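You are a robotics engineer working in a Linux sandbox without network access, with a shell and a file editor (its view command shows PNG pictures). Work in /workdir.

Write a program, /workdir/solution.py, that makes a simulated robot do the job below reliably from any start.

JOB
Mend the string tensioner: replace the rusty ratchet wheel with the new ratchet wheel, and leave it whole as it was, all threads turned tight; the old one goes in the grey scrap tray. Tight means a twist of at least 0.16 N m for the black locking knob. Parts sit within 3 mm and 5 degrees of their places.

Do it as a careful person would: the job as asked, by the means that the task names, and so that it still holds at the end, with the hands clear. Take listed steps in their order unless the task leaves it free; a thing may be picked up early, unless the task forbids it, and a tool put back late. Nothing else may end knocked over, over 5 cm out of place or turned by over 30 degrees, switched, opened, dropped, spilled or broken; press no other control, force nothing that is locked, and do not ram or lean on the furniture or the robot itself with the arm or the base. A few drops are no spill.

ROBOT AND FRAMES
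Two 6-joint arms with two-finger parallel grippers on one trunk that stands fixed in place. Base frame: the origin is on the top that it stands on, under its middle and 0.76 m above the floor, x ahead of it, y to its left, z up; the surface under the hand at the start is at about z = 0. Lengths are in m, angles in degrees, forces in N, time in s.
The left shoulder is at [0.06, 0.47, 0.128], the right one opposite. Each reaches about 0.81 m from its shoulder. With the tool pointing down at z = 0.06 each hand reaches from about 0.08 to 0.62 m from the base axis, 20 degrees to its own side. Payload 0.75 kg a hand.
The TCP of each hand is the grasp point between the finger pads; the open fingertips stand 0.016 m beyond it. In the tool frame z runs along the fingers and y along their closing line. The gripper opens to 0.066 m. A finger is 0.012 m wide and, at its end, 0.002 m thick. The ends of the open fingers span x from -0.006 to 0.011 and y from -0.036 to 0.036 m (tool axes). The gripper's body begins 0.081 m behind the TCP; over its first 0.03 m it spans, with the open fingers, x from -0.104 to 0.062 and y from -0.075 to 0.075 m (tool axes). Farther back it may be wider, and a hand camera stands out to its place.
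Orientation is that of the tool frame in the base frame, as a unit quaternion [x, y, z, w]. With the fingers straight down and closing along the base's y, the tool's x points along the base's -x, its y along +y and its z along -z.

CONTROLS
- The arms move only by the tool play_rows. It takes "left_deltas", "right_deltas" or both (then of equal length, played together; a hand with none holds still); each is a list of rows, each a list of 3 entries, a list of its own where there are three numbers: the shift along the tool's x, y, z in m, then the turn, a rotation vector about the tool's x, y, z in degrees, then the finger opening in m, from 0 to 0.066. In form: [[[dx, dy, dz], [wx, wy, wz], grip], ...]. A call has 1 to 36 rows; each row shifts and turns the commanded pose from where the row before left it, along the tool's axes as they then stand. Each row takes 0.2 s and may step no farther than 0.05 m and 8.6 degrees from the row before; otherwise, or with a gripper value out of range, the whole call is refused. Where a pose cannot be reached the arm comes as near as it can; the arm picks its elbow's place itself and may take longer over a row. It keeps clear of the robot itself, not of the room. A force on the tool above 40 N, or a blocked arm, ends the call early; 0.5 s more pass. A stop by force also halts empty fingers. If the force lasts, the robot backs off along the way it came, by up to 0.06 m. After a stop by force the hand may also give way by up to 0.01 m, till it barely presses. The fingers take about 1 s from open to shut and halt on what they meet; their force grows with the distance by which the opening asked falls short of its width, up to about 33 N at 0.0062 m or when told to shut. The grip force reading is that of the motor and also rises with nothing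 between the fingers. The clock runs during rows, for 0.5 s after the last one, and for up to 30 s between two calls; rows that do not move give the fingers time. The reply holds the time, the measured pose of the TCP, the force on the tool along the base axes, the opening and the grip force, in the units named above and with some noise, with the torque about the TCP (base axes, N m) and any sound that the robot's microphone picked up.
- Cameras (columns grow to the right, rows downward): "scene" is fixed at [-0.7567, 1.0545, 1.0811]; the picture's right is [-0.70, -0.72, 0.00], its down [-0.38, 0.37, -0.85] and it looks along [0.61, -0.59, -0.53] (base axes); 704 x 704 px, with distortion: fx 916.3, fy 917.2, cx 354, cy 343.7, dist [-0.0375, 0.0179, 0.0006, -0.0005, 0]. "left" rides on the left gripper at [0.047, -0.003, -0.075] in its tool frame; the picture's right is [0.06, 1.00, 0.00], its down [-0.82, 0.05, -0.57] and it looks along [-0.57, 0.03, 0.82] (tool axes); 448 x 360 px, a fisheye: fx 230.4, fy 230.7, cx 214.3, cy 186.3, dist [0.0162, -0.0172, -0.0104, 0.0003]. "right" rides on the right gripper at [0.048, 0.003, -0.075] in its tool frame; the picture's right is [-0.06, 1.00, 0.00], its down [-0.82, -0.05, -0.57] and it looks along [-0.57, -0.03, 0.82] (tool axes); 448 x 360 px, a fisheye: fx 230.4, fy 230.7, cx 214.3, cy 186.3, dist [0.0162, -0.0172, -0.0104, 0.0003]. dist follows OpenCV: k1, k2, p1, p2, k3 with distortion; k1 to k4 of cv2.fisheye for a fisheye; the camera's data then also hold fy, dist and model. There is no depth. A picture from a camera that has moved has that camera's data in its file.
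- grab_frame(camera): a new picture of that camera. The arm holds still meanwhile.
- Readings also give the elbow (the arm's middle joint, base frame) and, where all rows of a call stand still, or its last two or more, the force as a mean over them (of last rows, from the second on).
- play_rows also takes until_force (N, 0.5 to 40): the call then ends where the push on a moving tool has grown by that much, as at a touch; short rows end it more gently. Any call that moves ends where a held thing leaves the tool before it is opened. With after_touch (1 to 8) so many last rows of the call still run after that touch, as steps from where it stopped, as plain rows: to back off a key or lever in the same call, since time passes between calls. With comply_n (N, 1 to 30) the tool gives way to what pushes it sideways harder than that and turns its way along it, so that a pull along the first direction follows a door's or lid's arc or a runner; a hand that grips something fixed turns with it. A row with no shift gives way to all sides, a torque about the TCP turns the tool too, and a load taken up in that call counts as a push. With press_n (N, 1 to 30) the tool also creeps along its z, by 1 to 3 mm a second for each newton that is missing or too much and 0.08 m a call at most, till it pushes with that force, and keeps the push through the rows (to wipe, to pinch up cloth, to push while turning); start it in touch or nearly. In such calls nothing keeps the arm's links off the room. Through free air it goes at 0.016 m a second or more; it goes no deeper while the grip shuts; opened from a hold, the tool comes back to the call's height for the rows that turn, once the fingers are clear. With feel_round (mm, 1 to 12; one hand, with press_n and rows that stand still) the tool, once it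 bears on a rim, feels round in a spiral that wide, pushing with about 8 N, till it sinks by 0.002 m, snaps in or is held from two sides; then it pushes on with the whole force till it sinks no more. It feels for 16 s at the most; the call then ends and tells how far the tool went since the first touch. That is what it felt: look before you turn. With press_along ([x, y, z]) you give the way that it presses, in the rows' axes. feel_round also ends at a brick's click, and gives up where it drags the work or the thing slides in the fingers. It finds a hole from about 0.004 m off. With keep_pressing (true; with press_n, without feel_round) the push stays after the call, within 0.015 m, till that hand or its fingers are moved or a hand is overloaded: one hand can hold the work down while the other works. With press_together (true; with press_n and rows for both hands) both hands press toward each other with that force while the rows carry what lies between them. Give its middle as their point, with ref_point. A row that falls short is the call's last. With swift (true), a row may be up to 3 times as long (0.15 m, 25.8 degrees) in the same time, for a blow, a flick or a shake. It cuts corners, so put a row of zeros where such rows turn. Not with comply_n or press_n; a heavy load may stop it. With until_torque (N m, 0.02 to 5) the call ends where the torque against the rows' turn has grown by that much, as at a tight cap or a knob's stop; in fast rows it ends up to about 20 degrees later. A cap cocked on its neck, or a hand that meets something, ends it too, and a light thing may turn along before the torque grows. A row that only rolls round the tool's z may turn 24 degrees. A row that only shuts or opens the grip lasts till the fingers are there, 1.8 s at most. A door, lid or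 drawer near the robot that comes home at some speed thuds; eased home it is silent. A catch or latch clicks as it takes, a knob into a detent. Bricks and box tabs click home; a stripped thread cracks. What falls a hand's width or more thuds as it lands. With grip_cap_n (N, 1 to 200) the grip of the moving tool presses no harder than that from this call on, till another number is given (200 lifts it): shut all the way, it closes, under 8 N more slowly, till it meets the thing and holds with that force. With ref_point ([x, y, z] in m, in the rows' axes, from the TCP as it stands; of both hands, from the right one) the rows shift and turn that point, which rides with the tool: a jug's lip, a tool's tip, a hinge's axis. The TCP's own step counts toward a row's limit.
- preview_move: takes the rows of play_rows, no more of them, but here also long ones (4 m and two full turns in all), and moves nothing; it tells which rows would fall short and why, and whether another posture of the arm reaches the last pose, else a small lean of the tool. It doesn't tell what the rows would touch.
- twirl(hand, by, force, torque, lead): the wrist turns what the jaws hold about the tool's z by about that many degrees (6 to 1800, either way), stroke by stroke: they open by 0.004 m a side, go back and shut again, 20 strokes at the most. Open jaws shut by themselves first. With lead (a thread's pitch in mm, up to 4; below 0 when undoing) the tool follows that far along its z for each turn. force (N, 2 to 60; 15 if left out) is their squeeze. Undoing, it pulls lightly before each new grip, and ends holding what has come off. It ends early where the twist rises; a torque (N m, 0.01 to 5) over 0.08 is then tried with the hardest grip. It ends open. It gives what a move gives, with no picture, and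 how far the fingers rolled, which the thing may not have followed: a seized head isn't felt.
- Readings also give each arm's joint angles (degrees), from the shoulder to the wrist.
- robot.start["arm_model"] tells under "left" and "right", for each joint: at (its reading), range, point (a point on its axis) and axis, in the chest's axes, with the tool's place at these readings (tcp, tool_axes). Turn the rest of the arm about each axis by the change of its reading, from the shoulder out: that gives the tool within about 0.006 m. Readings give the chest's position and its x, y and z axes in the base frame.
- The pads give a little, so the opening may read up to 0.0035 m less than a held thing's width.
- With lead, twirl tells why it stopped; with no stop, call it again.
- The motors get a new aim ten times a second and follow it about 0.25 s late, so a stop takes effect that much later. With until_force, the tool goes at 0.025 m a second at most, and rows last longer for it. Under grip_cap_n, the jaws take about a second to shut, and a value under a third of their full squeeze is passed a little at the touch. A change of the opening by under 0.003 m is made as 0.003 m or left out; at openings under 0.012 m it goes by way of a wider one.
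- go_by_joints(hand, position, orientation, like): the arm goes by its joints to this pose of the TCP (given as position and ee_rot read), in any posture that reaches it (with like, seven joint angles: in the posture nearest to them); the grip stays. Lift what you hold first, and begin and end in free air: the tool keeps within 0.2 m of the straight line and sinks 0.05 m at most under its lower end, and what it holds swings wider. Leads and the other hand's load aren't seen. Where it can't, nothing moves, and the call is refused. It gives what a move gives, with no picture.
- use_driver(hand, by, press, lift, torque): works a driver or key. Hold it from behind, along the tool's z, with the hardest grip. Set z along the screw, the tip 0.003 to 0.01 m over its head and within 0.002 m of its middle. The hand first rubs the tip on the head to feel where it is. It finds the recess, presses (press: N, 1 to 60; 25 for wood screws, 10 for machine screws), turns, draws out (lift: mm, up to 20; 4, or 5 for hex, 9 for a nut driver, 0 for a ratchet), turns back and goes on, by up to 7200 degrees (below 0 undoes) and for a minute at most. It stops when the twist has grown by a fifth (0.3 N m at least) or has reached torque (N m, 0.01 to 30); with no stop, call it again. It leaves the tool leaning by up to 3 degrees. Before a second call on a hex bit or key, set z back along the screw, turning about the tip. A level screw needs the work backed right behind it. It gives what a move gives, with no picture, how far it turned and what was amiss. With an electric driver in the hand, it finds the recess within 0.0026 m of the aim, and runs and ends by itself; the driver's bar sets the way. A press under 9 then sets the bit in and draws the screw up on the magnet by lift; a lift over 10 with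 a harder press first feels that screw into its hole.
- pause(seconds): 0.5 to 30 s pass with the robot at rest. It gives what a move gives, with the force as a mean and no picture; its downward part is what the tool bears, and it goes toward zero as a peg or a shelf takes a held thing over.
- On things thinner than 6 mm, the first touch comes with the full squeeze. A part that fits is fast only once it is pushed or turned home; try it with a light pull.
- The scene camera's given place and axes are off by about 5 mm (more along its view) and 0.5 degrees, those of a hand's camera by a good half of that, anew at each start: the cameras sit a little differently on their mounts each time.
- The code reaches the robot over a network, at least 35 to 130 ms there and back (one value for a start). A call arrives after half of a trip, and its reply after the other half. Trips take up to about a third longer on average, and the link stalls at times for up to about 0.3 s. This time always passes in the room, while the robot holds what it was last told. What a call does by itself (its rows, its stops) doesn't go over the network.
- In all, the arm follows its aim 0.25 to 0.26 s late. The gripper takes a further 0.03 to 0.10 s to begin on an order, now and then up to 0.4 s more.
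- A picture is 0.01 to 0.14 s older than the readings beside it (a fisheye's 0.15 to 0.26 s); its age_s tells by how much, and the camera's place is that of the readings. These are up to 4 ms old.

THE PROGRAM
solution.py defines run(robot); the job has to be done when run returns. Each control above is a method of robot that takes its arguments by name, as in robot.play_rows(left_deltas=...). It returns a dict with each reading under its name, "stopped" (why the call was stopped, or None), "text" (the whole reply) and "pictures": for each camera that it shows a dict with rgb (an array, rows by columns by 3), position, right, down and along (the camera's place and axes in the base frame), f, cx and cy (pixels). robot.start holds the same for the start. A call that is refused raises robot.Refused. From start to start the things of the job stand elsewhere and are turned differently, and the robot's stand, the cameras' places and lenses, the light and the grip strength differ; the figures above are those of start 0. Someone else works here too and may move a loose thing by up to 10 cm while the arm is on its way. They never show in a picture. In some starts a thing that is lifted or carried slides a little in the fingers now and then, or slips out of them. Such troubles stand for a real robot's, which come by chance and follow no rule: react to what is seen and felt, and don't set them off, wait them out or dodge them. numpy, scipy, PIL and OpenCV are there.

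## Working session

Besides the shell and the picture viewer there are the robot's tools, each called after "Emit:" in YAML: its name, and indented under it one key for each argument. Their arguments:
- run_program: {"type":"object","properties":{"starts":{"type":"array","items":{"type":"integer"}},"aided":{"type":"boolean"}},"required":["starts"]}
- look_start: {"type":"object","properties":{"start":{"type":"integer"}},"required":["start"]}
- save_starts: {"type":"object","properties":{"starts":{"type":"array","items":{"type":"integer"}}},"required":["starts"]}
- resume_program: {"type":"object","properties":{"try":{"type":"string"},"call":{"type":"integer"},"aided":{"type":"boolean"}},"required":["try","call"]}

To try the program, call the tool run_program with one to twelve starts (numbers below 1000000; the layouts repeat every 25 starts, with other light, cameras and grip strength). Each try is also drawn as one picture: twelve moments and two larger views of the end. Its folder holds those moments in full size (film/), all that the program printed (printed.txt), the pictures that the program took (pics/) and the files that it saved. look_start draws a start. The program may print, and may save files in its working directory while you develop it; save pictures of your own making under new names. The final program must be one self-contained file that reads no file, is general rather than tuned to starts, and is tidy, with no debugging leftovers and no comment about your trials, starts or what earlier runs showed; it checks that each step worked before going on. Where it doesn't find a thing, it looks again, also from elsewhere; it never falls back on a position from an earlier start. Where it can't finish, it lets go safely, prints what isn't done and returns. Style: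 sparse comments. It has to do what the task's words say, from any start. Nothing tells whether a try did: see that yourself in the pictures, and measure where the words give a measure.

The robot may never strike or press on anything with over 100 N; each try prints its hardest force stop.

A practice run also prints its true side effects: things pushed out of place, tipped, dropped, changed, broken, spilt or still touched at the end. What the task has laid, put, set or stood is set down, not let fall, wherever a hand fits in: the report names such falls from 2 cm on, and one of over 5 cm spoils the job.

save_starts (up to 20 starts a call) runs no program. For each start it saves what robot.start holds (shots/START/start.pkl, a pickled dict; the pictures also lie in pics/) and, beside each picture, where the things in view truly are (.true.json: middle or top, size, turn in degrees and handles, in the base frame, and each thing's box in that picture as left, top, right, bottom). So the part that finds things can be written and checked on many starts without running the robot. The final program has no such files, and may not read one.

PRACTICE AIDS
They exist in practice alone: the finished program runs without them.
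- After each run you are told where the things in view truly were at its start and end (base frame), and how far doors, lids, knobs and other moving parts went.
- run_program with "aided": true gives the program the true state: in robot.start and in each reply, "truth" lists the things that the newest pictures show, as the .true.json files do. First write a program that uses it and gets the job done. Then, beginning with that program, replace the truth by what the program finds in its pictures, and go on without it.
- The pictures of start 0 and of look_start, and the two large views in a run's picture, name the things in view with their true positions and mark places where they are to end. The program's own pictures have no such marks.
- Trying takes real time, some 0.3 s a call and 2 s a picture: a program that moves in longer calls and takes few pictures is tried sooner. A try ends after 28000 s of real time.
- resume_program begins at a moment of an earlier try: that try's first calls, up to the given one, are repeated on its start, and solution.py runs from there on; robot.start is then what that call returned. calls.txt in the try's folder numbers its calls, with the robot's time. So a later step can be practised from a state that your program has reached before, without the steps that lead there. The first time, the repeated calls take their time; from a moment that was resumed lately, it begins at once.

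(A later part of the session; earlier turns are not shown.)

```bash
cd /workdir && cat src/g_job.py
```

```text
SURVEY = ((0.27, 0.33, 0.25, 0), (0.12, 0.24, 0.22, 0), (0.2, 0.27, 0.17, -45), (0.3, 0.2, 0.2, 45),
          (0.19, 0.12, 0.25, 0), (0.24, 0.08, 0.2, -45), (0.22, 0.03, 0.21, 40))
PITCH = 0.00125
STROKE = np.radians(330)
CLIMB = PITCH * STROKE / (2 * np.pi)
KNOB_SEATED, KNOB_FREE = 0.133, 0.141  # heights of its top
SQUEEZE = 30
TWIST = 0.3


class Lost(Setback):
    """A thing is not where it was thought to be."""

    def __init__(self, thing):
        super().__init__(f"the {thing.name} is not where it should be")
        thing.lost = True


class Job(Bench):
    def __init__(self, robot):
        super().__init__()
        self.robot = robot
        self.arms = self.left, self.right = Arm(robot, "left"), Arm(robot, "right")
        self.rusty, self.new, *self.spacers, self.knob = self.parts
        self.active = None
        self.tight = False

    # Moving

    def move(self, arm, poses, **options):
        stopped = arm.follow(poses, **options)
        if arm.holds and (stopped or arm.width < 0.012):
            self.check_hold(arm)
        if stopped and "until_force" not in options and np.linalg.norm(arm.p - poses[-1][0]) > 0.012:
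            raise Setback(f"the {arm.side} arm was stopped")
        return stopped

    def lower(self, arm, p, R, force=8):
        """Comes down to a pose; False if something is in the way. Joint friction, too, stops it now and then."""
        stalls = 0
        for more in [0, 3, 5] + [7] * 9:
            z = arm.p[2]
            if not self.move(arm, [(p, R)], step=0.005, until_force=force + more) or arm.p[2] < p[2] + 0.005:
                return True
            stalls = stalls + 1 if arm.p[2] > z - 0.003 else 0
            if stalls > 1 and more > 3:
                break
        return False

    def rise(self, arm):
        if arm.p[2] < self.safe_height(arm.p) - 0.005:
            self.move(arm, [(at(arm.p, self.safe_height(arm.p)), arm.R)], step=0.012)

    def travel(self, arm, p, R):
        """Goes to a pose by the near side of the table, low over the cloth and high over the tensioner."""
        if self.active not in (None, arm):
            self.retire(self.active)
        self.active = arm
        corners = [arm.p[:2], p[:2]]
        inner, outer = sorted(corners, key=lambda xy: abs(xy[1]))
        if outer[0] > inner[0] + 0.04 and apart(inner, outer) > 0.15:
            corners.insert(1, np.array([inner[0] + 0.03, outer[1]]))
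        marks = np.r_[0.0, np.cumsum(apart(corners[1:], corners[:-1]))]
        ends = arm.lean_and_turn(arm.p, arm.R), arm.lean_and_turn(p, R)
        near = marks[-1] < 0.02 and abs(ends[0][1] - ends[1][1]) < 0.3
        poses = []
        for k in np.linspace(0.0, 1.0, int(max(marks[-1] / 0.025, abs(ends[0][1] - ends[1][1]) / 0.5)) + 2):
            way = k * marks[-1]
            xy = np.array([np.interp(way, marks, axis) for axis in np.transpose(corners)])
            xy = unit(xy) * max(apart(xy, TRUNK), min(0.14, *apart(corners[::len(corners) - 1], TRUNK)))
            lean, turn = ((1 - k) * a + k * b for a, b in zip(*ends))
            z = max(0.0 if near else self.safe_height(xy), arm.p[2] - way, p[2] - (marks[-1] - way))
            poses.append((arm.nearest(xy, z), rot(lean) @ arm.upright(xy, turn)))
        self.move(arm, poses + [(p, R)], rest=0)
        arm.sync(arm.command)

    def retire(self, arm):
        home = np.array([0.2, 0.36 * np.sign(arm.foot[1]), 0.2])
        if self.spindle is None:
            self.move(arm, [(arm.nearest(arm.p, 0.2), arm.R), (home, arm.upright(home))], step=0.045)
        else:
            self.travel(arm, home, arm.upright(home))
        self.active = None

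    def nearest_arm(self, *places):
        return min(self.arms, key=lambda arm: max(map(arm.distance, places)) - 0.03 * (arm is self.right))

    def worker(self, *places):
        """An arm that reaches all these places, if there is one."""
        arm = self.nearest_arm(*places)
        margin = 0.012 * (arm is self.left)
        return arm if all(arm.beyond(p, self.safe_height(p)) < -margin for p in places) else None

    # Finding things

    def survey(self, arm, around, span):
        """Calibrates an arm and finds the tensioner as that arm sees it."""
        side, views = np.sign(arm.foot[1]), []

        def look_from(p, turn):
            self.move(arm, [(p, arm.upright(p, np.radians(side * turn)))], step=0.045, rest=3)
            views.append(arm.look())

        def knob_over(p, views):
            return self.knob.fit(views, at(p, KNOB_SEATED), LEVEL, [0.004, 0.004, 0.001, 0, 0, 0])

        def knob_score(p):
            return np.mean(sorted(knob_over(p, [view])[2] for view in views)[-2:])

        for shift in (0.0, -0.03, -0.015):
            for x, y, z, turn in SURVEY:
                look_from(np.array([x + shift, side * (y + shift), z]), turn)
            if not calibrate(arm, views):
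                continue
            p, R, score = max(self.base.seek(views, around, span), key=lambda fit: fit[2] + knob_score(fit[0]))
            if score + knob_score(p) < 0.88:
                continue
            for turn in (50, -50) if arm.beyond(p, 0.175) < 0.03 else (10, -10):
                look_from(arm.nearest(p, 0.175), turn)
            calibrate(arm, views)
            top, _, score = knob_over(p, views[-2:])
            if score > 0.35:
                self.base.p, self.base.R, _ = self.base.fit(views[-3:], p, R)
                self.retire(arm)
                return views, top, self.base.yaw
        raise Trouble("the tensioner was not found")

    def find_things(self):
        left_views, seen, seen_yaw = self.survey(self.left, np.array([0.22, -0.03]), 0.25)
        right_views, top, yaw = self.survey(self.right, seen, 0.12)
        self.left.shift_frame(seen, top, wrap(yaw - seen_yaw, np.pi))
        for view in left_views:
            view.place(self.left.errors)
        self.spindle = top[:2]
        self.bare = bare_cloth(left_views) | bare_cloth(right_views)
        self.leaflet = Leaflet(self.bare, left_views + right_views)
        p, R, score = self.racket.seek(left_views, np.array([0.4, 0.3]), 0.22)[0]
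        if score > 0.5:
            self.racket.p, self.racket.R = p, R
            cv2.fillConvexPoly(self.bare, TABLE.cells(self.racket.rim).astype(np.int32), 0)
        for part in [self.rusty, self.knob] + self.spacers:
            part.p = self.seat(part)
        self.tray.p, self.tray.R, score = self.tray.seek(right_views, np.array([0.25, -0.33]), 0.22)[0]
        if score < 0.55:
            self.locate(self.tray, self.right)
        self.new.p, self.new.R, score = max(
            [(at((0.22, 0.22), 0.02), LEVEL, 0.0)] + [fit for view in left_views[:5] for fit in self.new.seek(view)
                                                     if not self.claimed(self.new, fit[0])], key=lambda fit: fit[2])
        p, R, borne = self.board.seek(left_views, self.new.p, 0.1)[0]
        if borne > 0.45:
            self.board.p, self.board.R = p, R
        if score < 0.42:
            self.search(self.new)

    def look_round(self, arm, place, z=0.18):
        views, p = [], arm.nearest(place, z)
        for turn in np.radians([-110, 0, 110]):
            self.travel(arm, p, arm.upright(p, turn))
            views.append(arm.look())
        return views

    def locate(self, box, arm):
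        """Finds the tray or the base anew."""
        place = box.p
        for z in (0.2, 0.24):
            p, R, score = box.seek(self.look_round(arm, place, z), box.p, 0.15)[0]
            if score > 0.5:
                box.p, box.R, box.lost = p, R, False
                return
            place = p
        raise Trouble(f"the {box.name} was not found")

    def check_base(self, view):
        _, R, score = self.base.fit([view], self.base.p, self.base.R)
        if score < 0.4:
            raise Lost(self.base)
        self.base.R = R

    def follow_base(self):
        """Finds the tensioner anew, and its spindle by the uppermost part."""
        stack = [part for part in self.parts if self.on_spindle(part) and not part.lost]
        self.locate(self.base, self.nearest_arm(self.spindle))
        self.shift_spindle(self.base.p[:2] - self.spindle)
        if stack and self.confirm(stack[-1], stack[-1].p, LEVEL):
            self.shift_spindle(stack[-1].p[:2] - self.spindle)

    def refit(self, part, view, spread):
        """Takes a part's pose from a close view; gives how far it lay from where it was thought to be."""
        threaded = self.on_spindle(part)
        level = [spread, spread, spread / 2, 0, 0, 0]
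        if threaded:
            p, R, score = part.fit([self.past_spindle(view, part)], part.p, part.R, level)
        else:
            p, R, score = part.fit([view], part.p, part.R, level[:3] + [0.1, 0.1, 0])
        if score < 0.33:
            if threaded:
                self.check_base(view)
            raise Lost(part)
        if not threaded and R[2, 2] > np.cos(np.radians(7)):
            p, R, _ = part.fit([view], p, LEVEL, level, reach=4)
        moved = np.linalg.norm(p - part.p)
        if threaded and part is not self.knob:
            # The base stands loose and may creep.
            self.shift_spindle((p[:2] - self.spindle) * (0.7 if apart(p, self.spindle) > 0.0025 else 0.15))
        part.p, part.R = p, R
        return moved

    def confirm(self, part, p, R):
        """Looks at a place from two sides for a part standing there."""
        arm, views = self.nearest_arm(p), []
        over = arm.nearest(p, max(self.safe_height(p), p[2] + 0.06))
        for turn in np.radians([-40, 40]):
            self.travel(arm, over, arm.upright(over, turn))
            views.append(arm.look())
        tilt = 0.12 * (apart(p, self.spindle) > 0.01)
        if not tilt:
            views = [self.past_spindle(view, part) for view in views]
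        p, R, score = max((part.fit(views, start, R, [0.004] * 3 + [tilt, tilt, 0], reach=10)
                           for start in (p, at(p, part.height))), key=lambda fit: fit[2])
        found = score > (0.42 if tilt else 0.36) and p[2] > part.height - 0.004
        if found:
            part.p, part.R, part.lost = p, R, False
        return found

    def search(self, part):
        """Looks for a part: on the spindle, round where it was, and then all over the table."""
        last, tried = part.p, []
        if apart(last, self.spindle) < 0.08 and self.confirm(part, self.seat(part), LEVEL):
            return
        for place in [last] + [last[:2] + 0.12 * toward(a) for a in np.radians([180, -60, 60])] + [
                (x, y) for y in (-0.15, -0.3, 0.15, 0.3) for x in (0.12, 0.28)]:
            place = np.array([np.clip(place[0], 0.12, max(0.28, last[0])), place[1]])
            views = self.look_round(self.nearest_arm(place), place)
            guesses = sorted((fit for view in views for fit in part.seek(view)), key=lambda fit: -fit[2])
            for p, R, score in guesses:
                if score > 0.44 and not self.claimed(part, p) and all(apart(p, other) > 0.01 for other in tried):
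                    if self.confirm(part, p, R):
                        return
                    tried.append(p)
        raise Trouble(f"the {part.name} was not found")

    def review(self):
        """Makes sure of all parts that lie loose."""
        for part in self.parts:
            if not self.on_spindle(part) and not self.confirm(part, part.p, part.R):
                self.search(part)

    # Holding things

    def check_hold(self, arm):
        if arm.width > 0.012:
            arm.play([arm.command] * 4)
        if arm.width < 0.012:
            part, arm.holds = arm.holds, None
            part.p = arm.p.copy()
            raise Lost(part)

    def in_hand(self, arm):
        """Sees how the held part lies in the fingers."""
        part, view, best = arm.holds, arm.look(), 0.3
        for shift, tilt in [((0, 0), 0.0), ((0, 0.004), 0.0), ((0, 0.008), 0.0), ((0, -0.004), 0.0),
                            ((0.004, 0), 0.0), ((-0.004, 0), 0.0), ((0, 0), 0.2), ((0, 0), -0.2)]:
            p = view.tool_p + view.tool_R @ (part.held_p + [shift[0], 0, shift[1]])
            R = view.tool_R @ rot([0, tilt, 0]) @ part.held_R
            p, R, score = part.fit([view], p, R, [0.003, 0.001, 0.002, 0.01, 0.1, 0])
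            if score > best + 0.03:
                best, part.p, part.R = score, p, R
        if best == 0.3 or arm.width < 0.012:
            self.check_hold(arm)
            part.p, part.R = view.tool_p + view.tool_R @ part.held_p, view.tool_R @ part.held_R
        part.held_p, part.held_R = (part.p - view.tool_p) @ view.tool_R, view.tool_R.T @ part.R
        return view.without(part.hull(part.p, part.R, 0.002))

    def check_level(self, part):
        if part.held_R[2, 2] > -np.cos(np.radians(14)):
            raise Setback(f"the {part.name} is held askew")

    def holding_pose(self, arm, bottom, R):
        """The tool's pose, near R, with which the part it holds stands level on a point."""
        part = arm.holds
        if (R @ part.held_R)[2, 2] < np.cos(np.radians(3)):
            R = turn_onto(R @ part.held_R[:, 2], UP) @ R
        return bottom - R @ (part.held_p - part.height * part.held_R[:, 2]), R

    def grip_axes(self, arm, part):
        """The tool's axes for taking a part. Near the robot's body the hand may have to lean."""
        if self.on_spindle(part):
            return self.spindle_axes(arm)
        if apart(part.p, TRUNK) > 0.15 and arm.distance(part.p) > 0.2:
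            return self.grip_choices(arm, part)[0][0]
        body = min(TRUNK, arm.foot[:2], key=lambda xy: apart(xy, part.p))
        margin = 0.005 * at(unit(body - part.p[:2]), 0.0)
        over = arm.nearest(unit(part.p[:2]) * max(apart(part.p, TRUNK), 0.1), HOVER)
        self.travel(arm, over, arm.upright(over))
        for R, _ in self.grip_choices(arm, part, (0, -15, 15, -30, 30))[:120]:
            if arm.reaches(part.tool_at(R) + margin, R):
                return R
        raise Trouble(f"the {part.name} lies too near the robot")

    def reach_round(self, arm, part, wanted=None):
        """Brings the open fingers round a part."""
        threaded, lead = self.on_spindle(part), np.zeros(3)
        for _ in range(4):
            R = self.grip_axes(arm, part) if wanted is None else wanted
            self.travel(arm, at(self.spindle, HOVER) if threaded else part.tool_at(R) - 0.05 * R[:, 2], R)
            before = part.R[:, 2]
            if self.refit(part, arm.look(), 0.004) < 0.005 and before @ part.R[:, 2] > 0.995:
                break
        if threaded and np.linalg.norm(part.p - self.seat(part)) < 0.003:
            part.p = self.seat(part)
        for within in (0.0025, 0.003, 0.003, 0.004, 0.004):
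            p = part.tool_at(R) + lead
            self.move(arm, [(p - (0.015 if threaded else 0.035) * R[:, 2], R)], step=0.012)
            if threaded:
                self.move(arm, [(p, R)], step=0.005)
            elif not self.lower(arm, p, R):
                self.rise(arm)
                self.review()
                break
            view = arm.look()
            self.refit(part, view, 0.002)
            if np.abs((view.tool_p - part.tool_at(view.tool_R)) @ view.tool_R).max() < within:
                x, _, z = part.R[:, 2] @ view.tool_R
                part.held_p, part.held_R = (part.p - view.tool_p) @ view.tool_R, rot([0, np.arctan(x / z), 0]) @ DOWN
                return
            lead = np.clip(0.3 * lead + 0.7 * (p - arm.p), -0.006, 0.006)
        raise Setback(f"the fingers did not come round the {part.name}")

    def let_go(self, arm):
        part, arm.holds = arm.holds, None
        part.p, part.R = arm.p + arm.R @ part.held_p, LEVEL
        if self.on_spindle(part):
            part.p = self.seat(part)
        arm.set_grip(OPEN)
        self.move(arm, [(arm.p - 0.035 * arm.R[:, 2], arm.R)], step=0.015)
        self.refit(part, arm.look(), 0.002)

    def take(self, arm, part):
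        self.reach_round(arm, part)
        threaded = self.on_spindle(part)
        arm.set_grip(0.0, grip_cap_n=SQUEEZE)
        arm.holds = part
        self.check_hold(arm)
        self.move(arm, [(at(arm.p, HOVER) if threaded else arm.p + 0.025 * part.R[:, 2], arm.R)], step=0.012)

    def set_down(self, arm, spot, R):
        """Lowers the held part from over a spot and lets it go; not if something is in the way."""
        self.move(arm, [(arm.p - UP * 0.008, arm.R)], step=0.004)
        if not self.lower(arm, *self.holding_pose(arm, spot - UP * 0.001, R)):
            self.move(arm, [self.holding_pose(arm, spot + UP * 0.04, R)])
            return False
        self.let_go(arm)
        return True

    def lay_aside(self, arm, near, also=None):
        """Sets the held part down where this arm, and also another, can take it up again."""
        part = arm.holds
        for attempt in range(4):
            spot, R = self.free_spot(part, [arm] if also in (None, arm) else [arm, also], near)
            part.p = spot + UP * part.height
            self.travel(arm, *self.holding_pose(arm, spot + UP * 0.04, R))
            self.in_hand(arm)
            if self.set_down(arm, spot, R):
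                return self.review() if attempt else None
            self.bare[apart(TABLE.points(0.0), spot) < 0.05] = 0
        raise Trouble(f"there is no room for the {part.name}")

    # The steps of the job

    def free_hand(self):
        arm = self.active
        if arm:
            if not arm.holds:
                arm.set_grip(OPEN)
            self.rise(arm)
            if arm.holds:
                self.lay_aside(arm, arm.p, self.nearest_arm(self.spindle))

    def recover(self):
        self.free_hand()
        if self.base.lost:
            self.follow_base()
        for part in self.parts:
            if part.lost:
                self.search(part)

    def persist(self, step, part):
        setback = None
        for _ in range(8):
            try:
                if setback:
                    print(f"Trying again: {setback}.")
                    self.recover()
                return step(part)
            except Setback as error:
                setback = error
        raise Trouble(str(setback))

    def bring(self, part, goal):
        """Takes a part with an arm that reaches the goal; the other arm hands it over if need be."""
        if not self.worker(part.p, goal):
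            arm = self.nearest_arm(part.p)
            self.take(arm, part)
            self.lay_aside(arm, (0.18, 0.0), self.left if arm is self.right else self.right)
        arm = self.worker(part.p, goal)
        if not arm:
            raise Setback(f"the {part.name} is out of reach")
        self.take(arm, part)
        self.check_level(part)
        return arm

    def park(self, part):
        if self.base.distance(part.p) > part.radius + 0.005:
            return
        arm = self.nearest_arm(part.p)
        if part is self.knob and self.on_spindle(part):
            self.unscrew(arm)
        else:
            self.take(arm, part)
        self.lay_aside(arm, (0.12, 0.22 * np.sign(arm.foot[1])))

    def scrapped(self):
        return not self.rusty.lost and self.tray.distance(self.rusty.p, -0.02) == 0 and self.rusty.p[2] < 0.025

    def scrap(self, part):
        if self.scrapped():
            return
        tray = self.tray
        arm = self.bring(part, tray.p)
        for _ in range(4):
            R = arm.upright(tray.p, wrap(tray.yaw + np.pi / 2 - arm.heading(tray.p), np.pi))
            self.travel(arm, *self.holding_pose(arm, at(tray.p, 0.06), R))
            p, turned, score = tray.fit([self.in_hand(arm)], tray.p, tray.R, reach=8)
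            if score > 0.5:
                tray.p, tray.R = p, turned
                if self.set_down(arm, at(tray.p, 0.004), R):
                    return
            self.locate(tray, arm)
        raise Trouble("the rusty wheel does not go into the tray")

    def enter(self, arm, depth):
        """Feels the held part onto the spindle's tip."""
        part, R = arm.holds, self.spindle_axes(arm)
        self.travel(arm, *self.holding_pose(arm, at(self.spindle, SPINDLE_TIP + 0.02), R))
        for offset in [np.zeros(2)] * 3 + [0.0012 * toward(a) for a in np.radians([0, 180, 90, 270])]:
            self.check_base(self.in_hand(arm))
            self.check_level(part)
            p, tool = self.holding_pose(arm, at(self.spindle + offset, SPINDLE_TIP + 0.004), R)
            arm.aim(p, tool)
            for _ in range(2):
                self.move(arm, [(at(arm.p, p[2] - depth - 0.008), tool)], step=0.002, until_force=8)
                self.in_hand(arm)
                bottom = part.p - part.height * part.R[:, 2]
                if bottom[2] < SPINDLE_TIP - depth + 0.003 and apart(bottom, self.spindle) < 0.004:
                    return
                if bottom[2] > SPINDLE_TIP:
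                    break
            self.move(arm, [(at(arm.p, p[2] + 0.012), arm.R)], step=0.008)
        self.base.lost = True
        raise Setback(f"the {part.name} did not go onto the spindle")

    def seated(self, part):
        return not part.lost and self.on_spindle(part) and abs(part.p[2] - self.seat(part)[2]) < 0.0045

    def mount(self, part):
        if self.seated(part):
            return
        arm = self.bring(part, self.spindle)
        self.enter(arm, 0.012)
        p, R = self.holding_pose(arm, at(self.spindle, part.seat - 0.002), self.spindle_axes(arm))
        if not self.lower(arm, p, R, force=10) and arm.p[2] > p[2] + 0.015:
            raise Setback(f"the {part.name} jams on the spindle")
        self.let_go(arm)
        if not self.seated(part):
            raise Setback(f"the {part.name} is not down on its seat")

    def regrip(self, arm, turn, top):
        arm.set_grip(0.046, rest=0)
        arm.roll(turn)
        p = top + UP * self.knob.grip[2]
        if not -0.0045 < arm.p[2] - p[2] < 0.0035 or apart(arm.p, p) > 0.003 or arm.R[2, 2] > -np.cos(np.radians(2.5)):
            arm.set_grip(OPEN, rest=0)
            arm.aim(p, turn_onto(arm.R[:, 2], -UP) @ arm.R, within=0.001)
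        arm.set_grip(0.0, rest=1, grip_cap_n=SQUEEZE)

    def unscrew(self, arm):
        knob = self.knob
        self.reach_round(arm, knob, arm.upright(self.spindle, -STROKE / 2))
        arm.set_grip(0.0, grip_cap_n=SQUEEZE)
        self.tight = False
        top = at(self.spindle, knob.p[2])
        for _ in range(14):
            arm.roll(STROKE / 2)
            top[2] = min(top[2] + CLIMB, KNOB_FREE)
            if top[2] > KNOB_FREE - CLIMB / 2:
                command, knob.held_p = arm.command.copy(), (top - arm.p) @ arm.R
                self.move(arm, [(arm.p + UP * 0.004, arm.R)], step=0.002)
                if arm.force[2] > -11 and not self.move(arm, [(at(arm.p, HOVER), arm.R)], step=0.003, until_force=9):
                    arm.holds = knob
                    return self.check_hold(arm)
                arm.play([command] * 2)
            self.regrip(arm, -STROKE / 2, top)
        raise Setback("the knob did not come off")

    def screw_on(self, knob):
        if self.tight:
            return
        if self.on_spindle(knob):
            arm = self.nearest_arm(self.spindle)
            self.reach_round(arm, knob, arm.upright(self.spindle, STROKE / 2))
            arm.set_grip(0.0, grip_cap_n=SQUEEZE)
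        else:
            arm = self.bring(knob, self.spindle)
            self.enter(arm, 0.006)
            arm.holds = None
        top = at(self.spindle, knob.p[2])
        for _ in range(12):
            turn = arm.turn
            snug = arm.roll(-STROKE / 2, until_torque=0.12)
            top[2] = max(top[2] - CLIMB * (turn - arm.turn) / STROKE, KNOB_SEATED)
            self.regrip(arm, 0.0 if snug else STROKE / 2, top)
            if snug:
                break
        arm.set_grip(0.0, grip_cap_n=200)
        stopped = arm.roll(arm.turn - np.radians(100), pace=3, until_torque=TWIST) or ""
        arm.set_grip(OPEN)
        self.rise(arm)
        knob.p, knob.R = self.seat(knob), LEVEL
        self.refit(knob, arm.look(), 0.002)
        if "torque" not in stopped:
            raise Setback("the knob is not tight yet")
        if not self.seated(knob):
            self.park(knob)
            raise Setback("the knob jammed above its seat")
        self.tight = True

    def check_scrap(self, part):
        if not self.confirm(part, part.p, part.R):
            self.locate(self.tray, self.active)
            raise Lost(part)
        self.scrap(part)

    def steps(self):
        return ([(self.park, part) for part in [self.knob] + self.spacers[::-1]] + [(self.scrap, self.rusty)]
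                + [(self.mount, part) for part in [self.new] + self.spacers]
                + [(self.screw_on, self.knob), (self.check_scrap, self.rusty)])

    def run(self):
        for arm in self.arms:
            arm.sync()
        self.find_things()
        for step, part in self.steps():
            self.persist(step, part)
        self.retire(self.active)

    def undone(self):
        if self.spindle is None:
            return ["the tensioner is untouched"]
        faults = [] if self.scrapped() else ["the rusty wheel is not in the tray"]
        faults += [f"the {part.name} is not in its place" for part in [self.new] + self.spacers if not self.seated(part)]
        return faults + ([] if self.tight else ["the knob is not tightened"])

    def give_up(self):
        for _ in range(2):
            with contextlib.suppress(Trouble, self.robot.Refused):
                self.free_hand()
                if self.active:
                    self.retire(self.active)


def run(robot):
    job = Job(robot)
    try:
        job.run()
        print("The tensioner is mended.")
    except (Trouble, robot.Refused) as trouble:
        job.give_up()
        print(f"Stopped, as {trouble}. Not done: {'; '.join(job.undone()) or 'the last check'}.")
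```

```bash
cd /workdir && cat src/a_arm.py src/f_bench.py
```

```text
"""Mend the string tensioner: swap the rusty ratchet wheel for the new one."""
import contextlib
import copy

import cv2
import numpy as np
from scipy.optimize import least_squares
from scipy.spatial.transform import Rotation

UP = np.array([0.0, 0.0, 1.0])
LEVEL = np.eye(3)
DOWN = np.diag([-1.0, 1.0, -1.0])
OPEN = 0.066
TIPS = np.array([0.003, 0.0, 0.016])  # between the fingertips, in tool axes
JOINTS = [0, 1, 3, 4, 5, 6]


class Trouble(Exception):
    """The job cannot be finished."""


class Setback(Trouble):
    """A step has failed and may be tried again."""


def rot(vector):
    return Rotation.from_rotvec(vector).as_matrix()


def rotvec(matrix):
    return Rotation.from_matrix(matrix).as_rotvec()


def unit(v):
    return v / np.linalg.norm(v, axis=-1, keepdims=True)


def wrap(angle, period=2 * np.pi):
    return (angle + period / 2) % period - period / 2


def at(xy, z):
    return np.array([xy[0], xy[1], z])


def toward(yaw):
    return np.array([np.cos(yaw), np.sin(yaw)])


def apart(a, b):
    return np.linalg.norm(np.asarray(a)[..., :2] - np.asarray(b)[..., :2], axis=-1)


def pointing_down(yaw):
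    """The tool pointing down, its camera looking toward yaw and its fingers closing across it."""
    return rot(UP * yaw) @ DOWN


def turn_onto(a, b):
    axis = np.cross(a, b)
    return rot(axis * np.arctan2(np.linalg.norm(axis), a @ b) / (np.linalg.norm(axis) + 1e-12))


def given_pose(picture):
    axes = np.array([picture["right"], picture["down"], picture["along"]]).T
    return rot(rotvec(axes)), np.array(picture["position"], float)


class Arm:
    """One arm, driven in true poses: its joint offsets and joint friction are taken into account."""

    def __init__(self, robot, side):
        self.robot, self.side = robot, side
        model = robot.start["arm_model"][side]
        chest = np.array(robot.start["chest position"])
        self.q0 = np.radians(model["at"])[JOINTS]
        self.limits = np.radians(model["range"])[JOINTS]
        self.points = np.array(model["point"])[JOINTS] + chest
        self.axes = unit(np.array(model["axis"])[JOINTS])
        self.p0 = np.array(model["tcp"]) + chest
        self.R0 = rot(rotvec(np.array(model["tool_axes"]).T))
        self.foot = at(self.points[0], 0.0)
        R, t = given_pose(robot.start["pictures"][side])
        self.eye_R, self.eye_t = self.R0.T @ R, self.R0.T @ (t - self.p0)
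        # Offsets of five joints, the foot's turn and shift, the camera mount's turn and shift.
        self.errors = np.zeros(17)
        self.trim = np.zeros((2, 6))
        self.grip, self.holds = OPEN, None
        self.read(robot.start)
        self.command = self.q.copy()

    def fk(self, q, jacobian=False):
        R, t, axes, points = np.eye(3), np.zeros(3), [], []
        for axis, point, r in zip(self.axes, self.points, rot(self.axes * (q - self.q0)[:, None])):
            axes.append(R @ axis)
            points.append(R @ point + t)
            t = t + R @ (point - r @ point)
            R = R @ r
        p = R @ self.p0 + t
        if not jacobian:
            return p, R @ self.R0
        axes = np.array(axes)
        return p, R @ self.R0, np.vstack([np.cross(axes, p - np.array(points)).T, axes.T])

    def ik(self, p, R, q):
        q = q.copy()
        for _ in range(60):
            now_p, now_R, J = self.fk(q, True)
            miss = np.r_[p - now_p, rotvec(R @ now_R.T)]
            if np.abs(miss).max() < 1e-6:
                return q
            step = np.linalg.solve(J.T @ J + 1e-6 * np.eye(6), J.T @ miss)
            q += step * min(1.0, 0.25 / np.abs(step).max())
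        raise Setback(f"the {self.side} arm cannot reach {np.round(p, 3)}")

    def true_pose(self, q, errors):
        p, R = self.fk(q + np.r_[0.0, errors[:5]])
        lean = rot(errors[5:8])
        return self.foot + errors[8:11] + lean @ (p - self.foot), lean @ R

    def joints_for(self, p, R, near):
        offsets, lean = np.r_[0.0, self.errors[:5]], rot(self.errors[5:8])
        return self.ik(self.foot + lean.T @ (p - self.foot - self.errors[8:11]), lean.T @ R, near + offsets) - offsets

    def shift_frame(self, seen, true, turn):
        """Moves the arm's idea of the room, so that what it saw at one place lies at another."""
        turn = rot(UP * turn)
        self.errors[5:8] = rotvec(turn @ rot(self.errors[5:8]))
        self.errors[8:11] = at(true, 0.0) + turn @ (self.foot + self.errors[8:11] - at(seen, 0.0)) - self.foot
        self.read(self.reply)

    def read(self, reply):
        self.reply = reply
        q = np.radians(reply[self.side + "_joint angles"])[JOINTS]
        p, _, J = self.fk(q, True)
        miss = np.array(reply[self.side + "_position"]) - p
        self.q = q + np.linalg.solve(J[:3].T @ J[:3] + 0.02 * np.eye(6), J[:3].T @ miss)
        self.p, self.R = self.true_pose(self.q, self.errors)
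        self.width = reply[self.side + "_gripper_width"]
        self.force = np.array(reply.get(self.side + "_mean force", reply[self.side + "_wrist_force"]))
        return reply

    def heading(self, xy):
        return np.arctan2(xy[1] - self.foot[1], xy[0] - self.foot[0])

    def upright(self, xy, turn=0.0):
        return pointing_down(self.heading(xy) + turn)

    def lean_and_turn(self, p, R):
        lean = turn_onto(-UP, R[:, 2])
        ahead = -(lean.T @ R)[:, 0]
        return rotvec(lean), wrap(np.arctan2(ahead[1], ahead[0]) - self.heading(p))

    def distance(self, xy):
        return apart(xy, self.foot + self.errors[8:11])

    def beyond(self, xy, z):
        """How far a place lies outside the reach of the hand pointing down."""
        return self.distance(xy) - np.interp(z, [0.075, 0.165, 0.2, 0.25], [0.578, 0.55, 0.53, 0.495])

    def nearest(self, xy, z):
        shift = np.clip(0.0, self.beyond(xy, z), self.distance(xy) - 0.18)
        return at(xy[:2] - shift * toward(self.heading(xy)), z)

    def lag(self, q, way):
        """Where each joint comes to rest beside its command after moving the given way."""
        load = 0.49 * np.sin(q[1] + 0.2) + 0.3 * np.sin(q[1] + q[2])
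        ahead = np.radians([-0.18, -0.45 + 1.2 * load, 0.15, -0.2, -0.35, -0.1])
        back = np.radians([0.1, 0.55 + 3.3 * load, 0.9, 0.15, 0.25, 0.1])
        return np.where(way > 0, ahead + self.trim[0], back + self.trim[1])

    def play(self, commands, **options):
        rows = []
        p, R = self.fk(self.command)
        for command in commands:
            to_p, to_R = self.fk(command)
            shift, turn = R.T @ (to_p - p), np.degrees(rotvec(R.T @ to_R))
            n = int(max(np.linalg.norm(shift) / 0.049, np.linalg.norm(turn) / 8.5)) + 1
            part = rot(np.radians(turn) / n)
            for _ in range(n):
                rows.append([(shift / n).tolist(), (turn / n).tolist(), self.grip])
                shift = part.T @ shift
            p, R = to_p, to_R
        self.command = commands[-1].copy()
        return self.send(rows, **options)

    def send(self, rows, **options):
        for i in range(0, len(rows), 36):
            reply = self.read(self.robot.play_rows(**{self.side + "_deltas": rows[i:i + 36]}, **options))
            if reply["stopped"] or "out of reach" in reply["text"]:
                self.sync()
                return reply["stopped"] or "out of reach"
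        return None

    def follow(self, poses, step=0.03, rest=2, **options):
        """Goes through true poses in straight lines; returns why it was stopped, if it was."""
        p, R, path = self.p, self.R, [self.q]
        for to_p, to_R in poses:
            turn = rotvec(R.T @ to_R)
            n = int(max(np.linalg.norm(to_p - p) / step, np.linalg.norm(turn) / np.radians(6.5))) + 1
            for k in np.arange(1, n + 1) / n:
                path.append(self.joints_for(p + k * (to_p - p), R @ rot(k * turn), path[-1]))
            p, R = to_p, to_R
        return self.trace(path[1:], rest, **options)

    def trace(self, path, rest=2, **options):
        """Leads each joint's command by its friction; a joint that need hardly move is left at rest."""
        anchor, way = self.q.copy(), np.zeros(6)
        command, commands = self.command.copy(), []
        for q in path:
            ahead = (q - anchor) * way > 0
            moves = ahead | (np.abs(q - anchor) > np.radians([0.12, 0.1, 0.12, 0.25, 0.15, 0.3]))
            way, anchor = np.where(moves, np.sign(q - anchor), way), np.where(moves, q, anchor)
            command = np.where(moves, q - self.lag(q, way), command)
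            commands.append(command)
        return self.play(commands + [command] * rest, **options)

    def reaches(self, p, R):
        """Whether the hand can turn to these axes where it is, and then go to the place."""
        (now_p, now_R), (to_p, to_R) = self.fk(self.command), self.fk(self.joints_for(p, R, self.q))
        rows = [[[0, 0, 0], np.degrees(rotvec(now_R.T @ to_R)).tolist(), self.grip],
                [((to_p - now_p) @ to_R).tolist(), [0, 0, 0], self.grip]]
        return "fall short" not in self.robot.preview_move(**{self.side + "_deltas": rows})["text"]

    def aim(self, p, R, within=0.0006):
        """Comes down to a pose with a run-up of every joint, anew till friction is allowed for."""
        goal = self.joints_for(p, R, self.q)
        run = self.joints_for(p + UP * 0.01, R, goal) - goal
        run = np.where(run >= 0, 1, -1) * np.maximum(np.abs(run), np.radians(0.8))
        run[[0, 3, 5]] = np.radians([0.8, 1.0, 1.0])
        for _ in range(7):
            self.trace([goal + k * run for k in (1.0, 1.0, 0.75, 0.5, 0.25, 0.0)], rest=3)
            if apart(self.p, p) < within:
                return
            self.trim[(run > 0).astype(int), range(6)] += np.clip(0.8 * (self.q - goal), -0.005, 0.005)

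    @property
    def turn(self):
        return self.lean_and_turn(self.p, self.R)[1]

    def roll(self, turn, pace=23.9, **options):
        """Brings the hand to a turn, anticlockwise as seen from above, by its last joint alone."""
        angle = self.turn - turn
        n = int(abs(np.degrees(angle)) / pace) + 1
        self.command[5] += angle * np.sign(self.axes[5] @ self.R0[:, 2])
        rows = [[[0, 0, 0], [0, 0, np.degrees(angle) / n], self.grip]] * n + [[[0, 0, 0], [0, 0, 0], self.grip]]
        return self.send(rows, **options)

    def sync(self, command=None):
        """Sets the robot's commanded pose, which stops and long chains of rows leave uncertain."""
        self.command = (self.q if command is None else command).copy()
        p, R = self.fk(self.command)
        with contextlib.suppress(self.robot.Refused):
            self.read(self.robot.go_by_joints(hand=self.side, position=p.tolist(),
                                              orientation=Rotation.from_matrix(R).as_quat().tolist(),
                                              like=self.reply[self.side + "_joint angles"]))

    def set_grip(self, width, rest=2, **options):
        self.grip = float(np.clip(width, 0.0, OPEN))
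        return self.play([self.command] * (1 + rest), **options)

    def look(self):
        return View(self.robot.grab_frame(camera=self.side)["pictures"][self.side], self)


HOVER, LOW = 0.165, 0.075  # heights of the TCP over the spindle and over the open table
TRUNK = np.zeros(2)


def hand_gap(points, p, R, inner):
    """About how near the open hand comes to some points; its fingers will close in to inner."""
    x, y, z = ((points - p) @ R).T
    back = TIPS[2] - z
    finger = np.max([-back, np.abs(x - TIPS[0]) - 0.006 - 0.1 * back, inner - np.abs(y),
                     0.85 * (np.abs(y) - 0.036 - 0.6 * back)], 0)
    body = np.max([z + BODY, np.abs(x + 0.021) - 0.083, np.abs(y) - 0.075], 0)
    return np.minimum(finger, body).min()


def slab(low, high, z):
    return Grid(low, np.add(high, 0.001), 0.004).points(z).reshape(-1, 3)


def pillar(radius, height):
    return np.vstack([ring(radius, z).points for z in np.arange(height, 0.0, -0.01)])


class Bench:
    """What is known of the things on the table."""

    def __init__(self):
        self.parts = make_parts()
        self.base = Box("tensioner base", 0.1885, 0.123, 0.019, -1, 0.008)
        self.tray = Box("grey scrap tray", 0.118, 0.098, 0.031, 0, 0.012)
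        self.board = Box("spare part board", 0.09, 0.09, 0.008, -1, 0.004)
        self.racket = Box("racket's head", 0.25, 0.198, 0.012)
        self.spindle, self.leaflet = None, None
        self.bare = np.zeros(TABLE.x.shape, np.uint8)

    def safe_height(self, xy):
        """How low the hand may travel and turn at a place."""
        room = min(apart(xy, self.spindle) - 0.06, 2 * (apart(xy, TRUNK) - 0.12))
        return max(np.clip(HOVER - 1.1 * room, LOW, HOVER), self.leaflet.headroom(xy))

    def on_spindle(self, part):
        return part.p is not None and apart(part.p, self.spindle) < 0.01

    def seat(self, part):
        return at(self.spindle, part.seat + part.height)

    def shift_spindle(self, shift):
        stack = [part for part in self.parts if self.on_spindle(part)]
        self.spindle = self.spindle + shift
        self.base.p = at(self.spindle, self.base.height)
        for part in stack:
            part.p = at(self.spindle, part.p[2])

    def past_spindle(self, view, part):
        """A view without the length of the spindle that stands above a part."""
        top = part.seat + part.height + 0.008
        if top > SPINDLE_TIP:
            return view
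        return view.without(at(self.spindle, 0.0) + np.vstack([ring(0.0058, z).points for z in (top, SPINDLE_TIP)]))

    def others(self, part):
        return [other for other in self.parts if other is not part and other.p is not None and not other.lost]

    def claimed(self, part, p):
        """Whether another part is known to be at a place."""
        return any(np.linalg.norm(p - other.p) < 0.02 for other in self.others(part))

    def obstacles(self, part):
        """Clouds of points on all that stands round a part."""
        base, tray, board = self.base, self.tray, self.board
        clouds = [other.hull(other.p, other.R) for other in self.others(part)]
        clouds += [at(part.p, 0.0) + slab((-0.05, -0.05), (0.05, 0.05), 0.0),
                   at(self.spindle, 0.0) + pillar(0.005, 0.125), pillar(0.05, 0.15), self.leaflet.points,
                   base.p + slab(-base.size / 2, base.size / 2, 0.0) @ base.R.T,
                   np.vstack([tray.rim, tray.rim - UP * 0.015])]
        if self.racket.p is not None:
            clouds.append(self.racket.rim)
        if board.p is not None:
            clouds += [board.p + slab(-board.size / 2, board.size / 2, 0.0) @ board.R.T,
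                       board.p + ring(0.005, 0.012).points]
        return clouds

    def grip_choices(self, arm, part, pitches=(0,)):
        """Tool axes for taking a loose part, and how cramped the hand is in them; the roomiest first."""
        clouds, choices = self.obstacles(part), []
        for pitch in np.radians(pitches):
            for turn in np.radians(np.arange(-135, 136, 7.5)):
                R = turn_onto(UP, part.R[:, 2]) @ arm.upright(part.p, turn) @ rot([0, pitch, 0])
                gaps = np.array([hand_gap(cloud, part.tool_at(R), R, part.radius - 0.002) for cloud in clouds])
                choices.append((R, np.exp(-gaps / 0.005).sum() + 0.02 * turn ** 2 + pitch ** 2))
        return sorted(choices, key=lambda choice: choice[1])

    def spindle_axes(self, arm):
        """Fingers across the base, where they miss its pawl and post."""
        return arm.upright(self.spindle, wrap(self.base.yaw - arm.heading(self.spindle), np.pi))

    def free_spot(self, part, arms, near):
        """A bare place for a part that these arms reach, as near to another as may be, and the first arm's axes."""
        grid = TABLE.coarser(4)
        xy = grid.points(0.0)[..., :2]
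        room = cv2.distanceTransform(self.bare, cv2.DIST_L2, 5)[::4, ::4] * TABLE.cell
        gaps = [room - 0.035, grid.x - 0.06, 0.47 - np.abs(grid.y), apart(xy, TRUNK) - 0.175,
                apart(xy, self.spindle) - 0.125, (0.04 - self.leaflet.headroom(xy)) / 2]
        gaps += [box.distance(xy) - part.radius - 0.025 for box in (self.base, self.tray, self.board)
                 if box.p is not None]
        gaps += [apart(xy, other.p) - other.radius - part.radius - 0.027 for other in self.others(part)]
        for arm in arms:
            gaps += [arm.distance(xy) - 0.22, -5 * (arm.beyond(xy, LOW) + 0.008)]
        cost = apart(xy, near) + sum((np.minimum(gap, 0) / 0.015) ** 2 for gap in gaps)
        choices = []
        for spot, score in peaks(-cost, grid, 20):
            part.p, part.R = at(spot, part.height), LEVEL
            R, cramp = self.grip_choices(arms[0], part)[0]
            choices.append((2 * cramp - score, at(spot, 0.0), R))
        return min(choices, key=lambda choice: choice[0])[1:]
```

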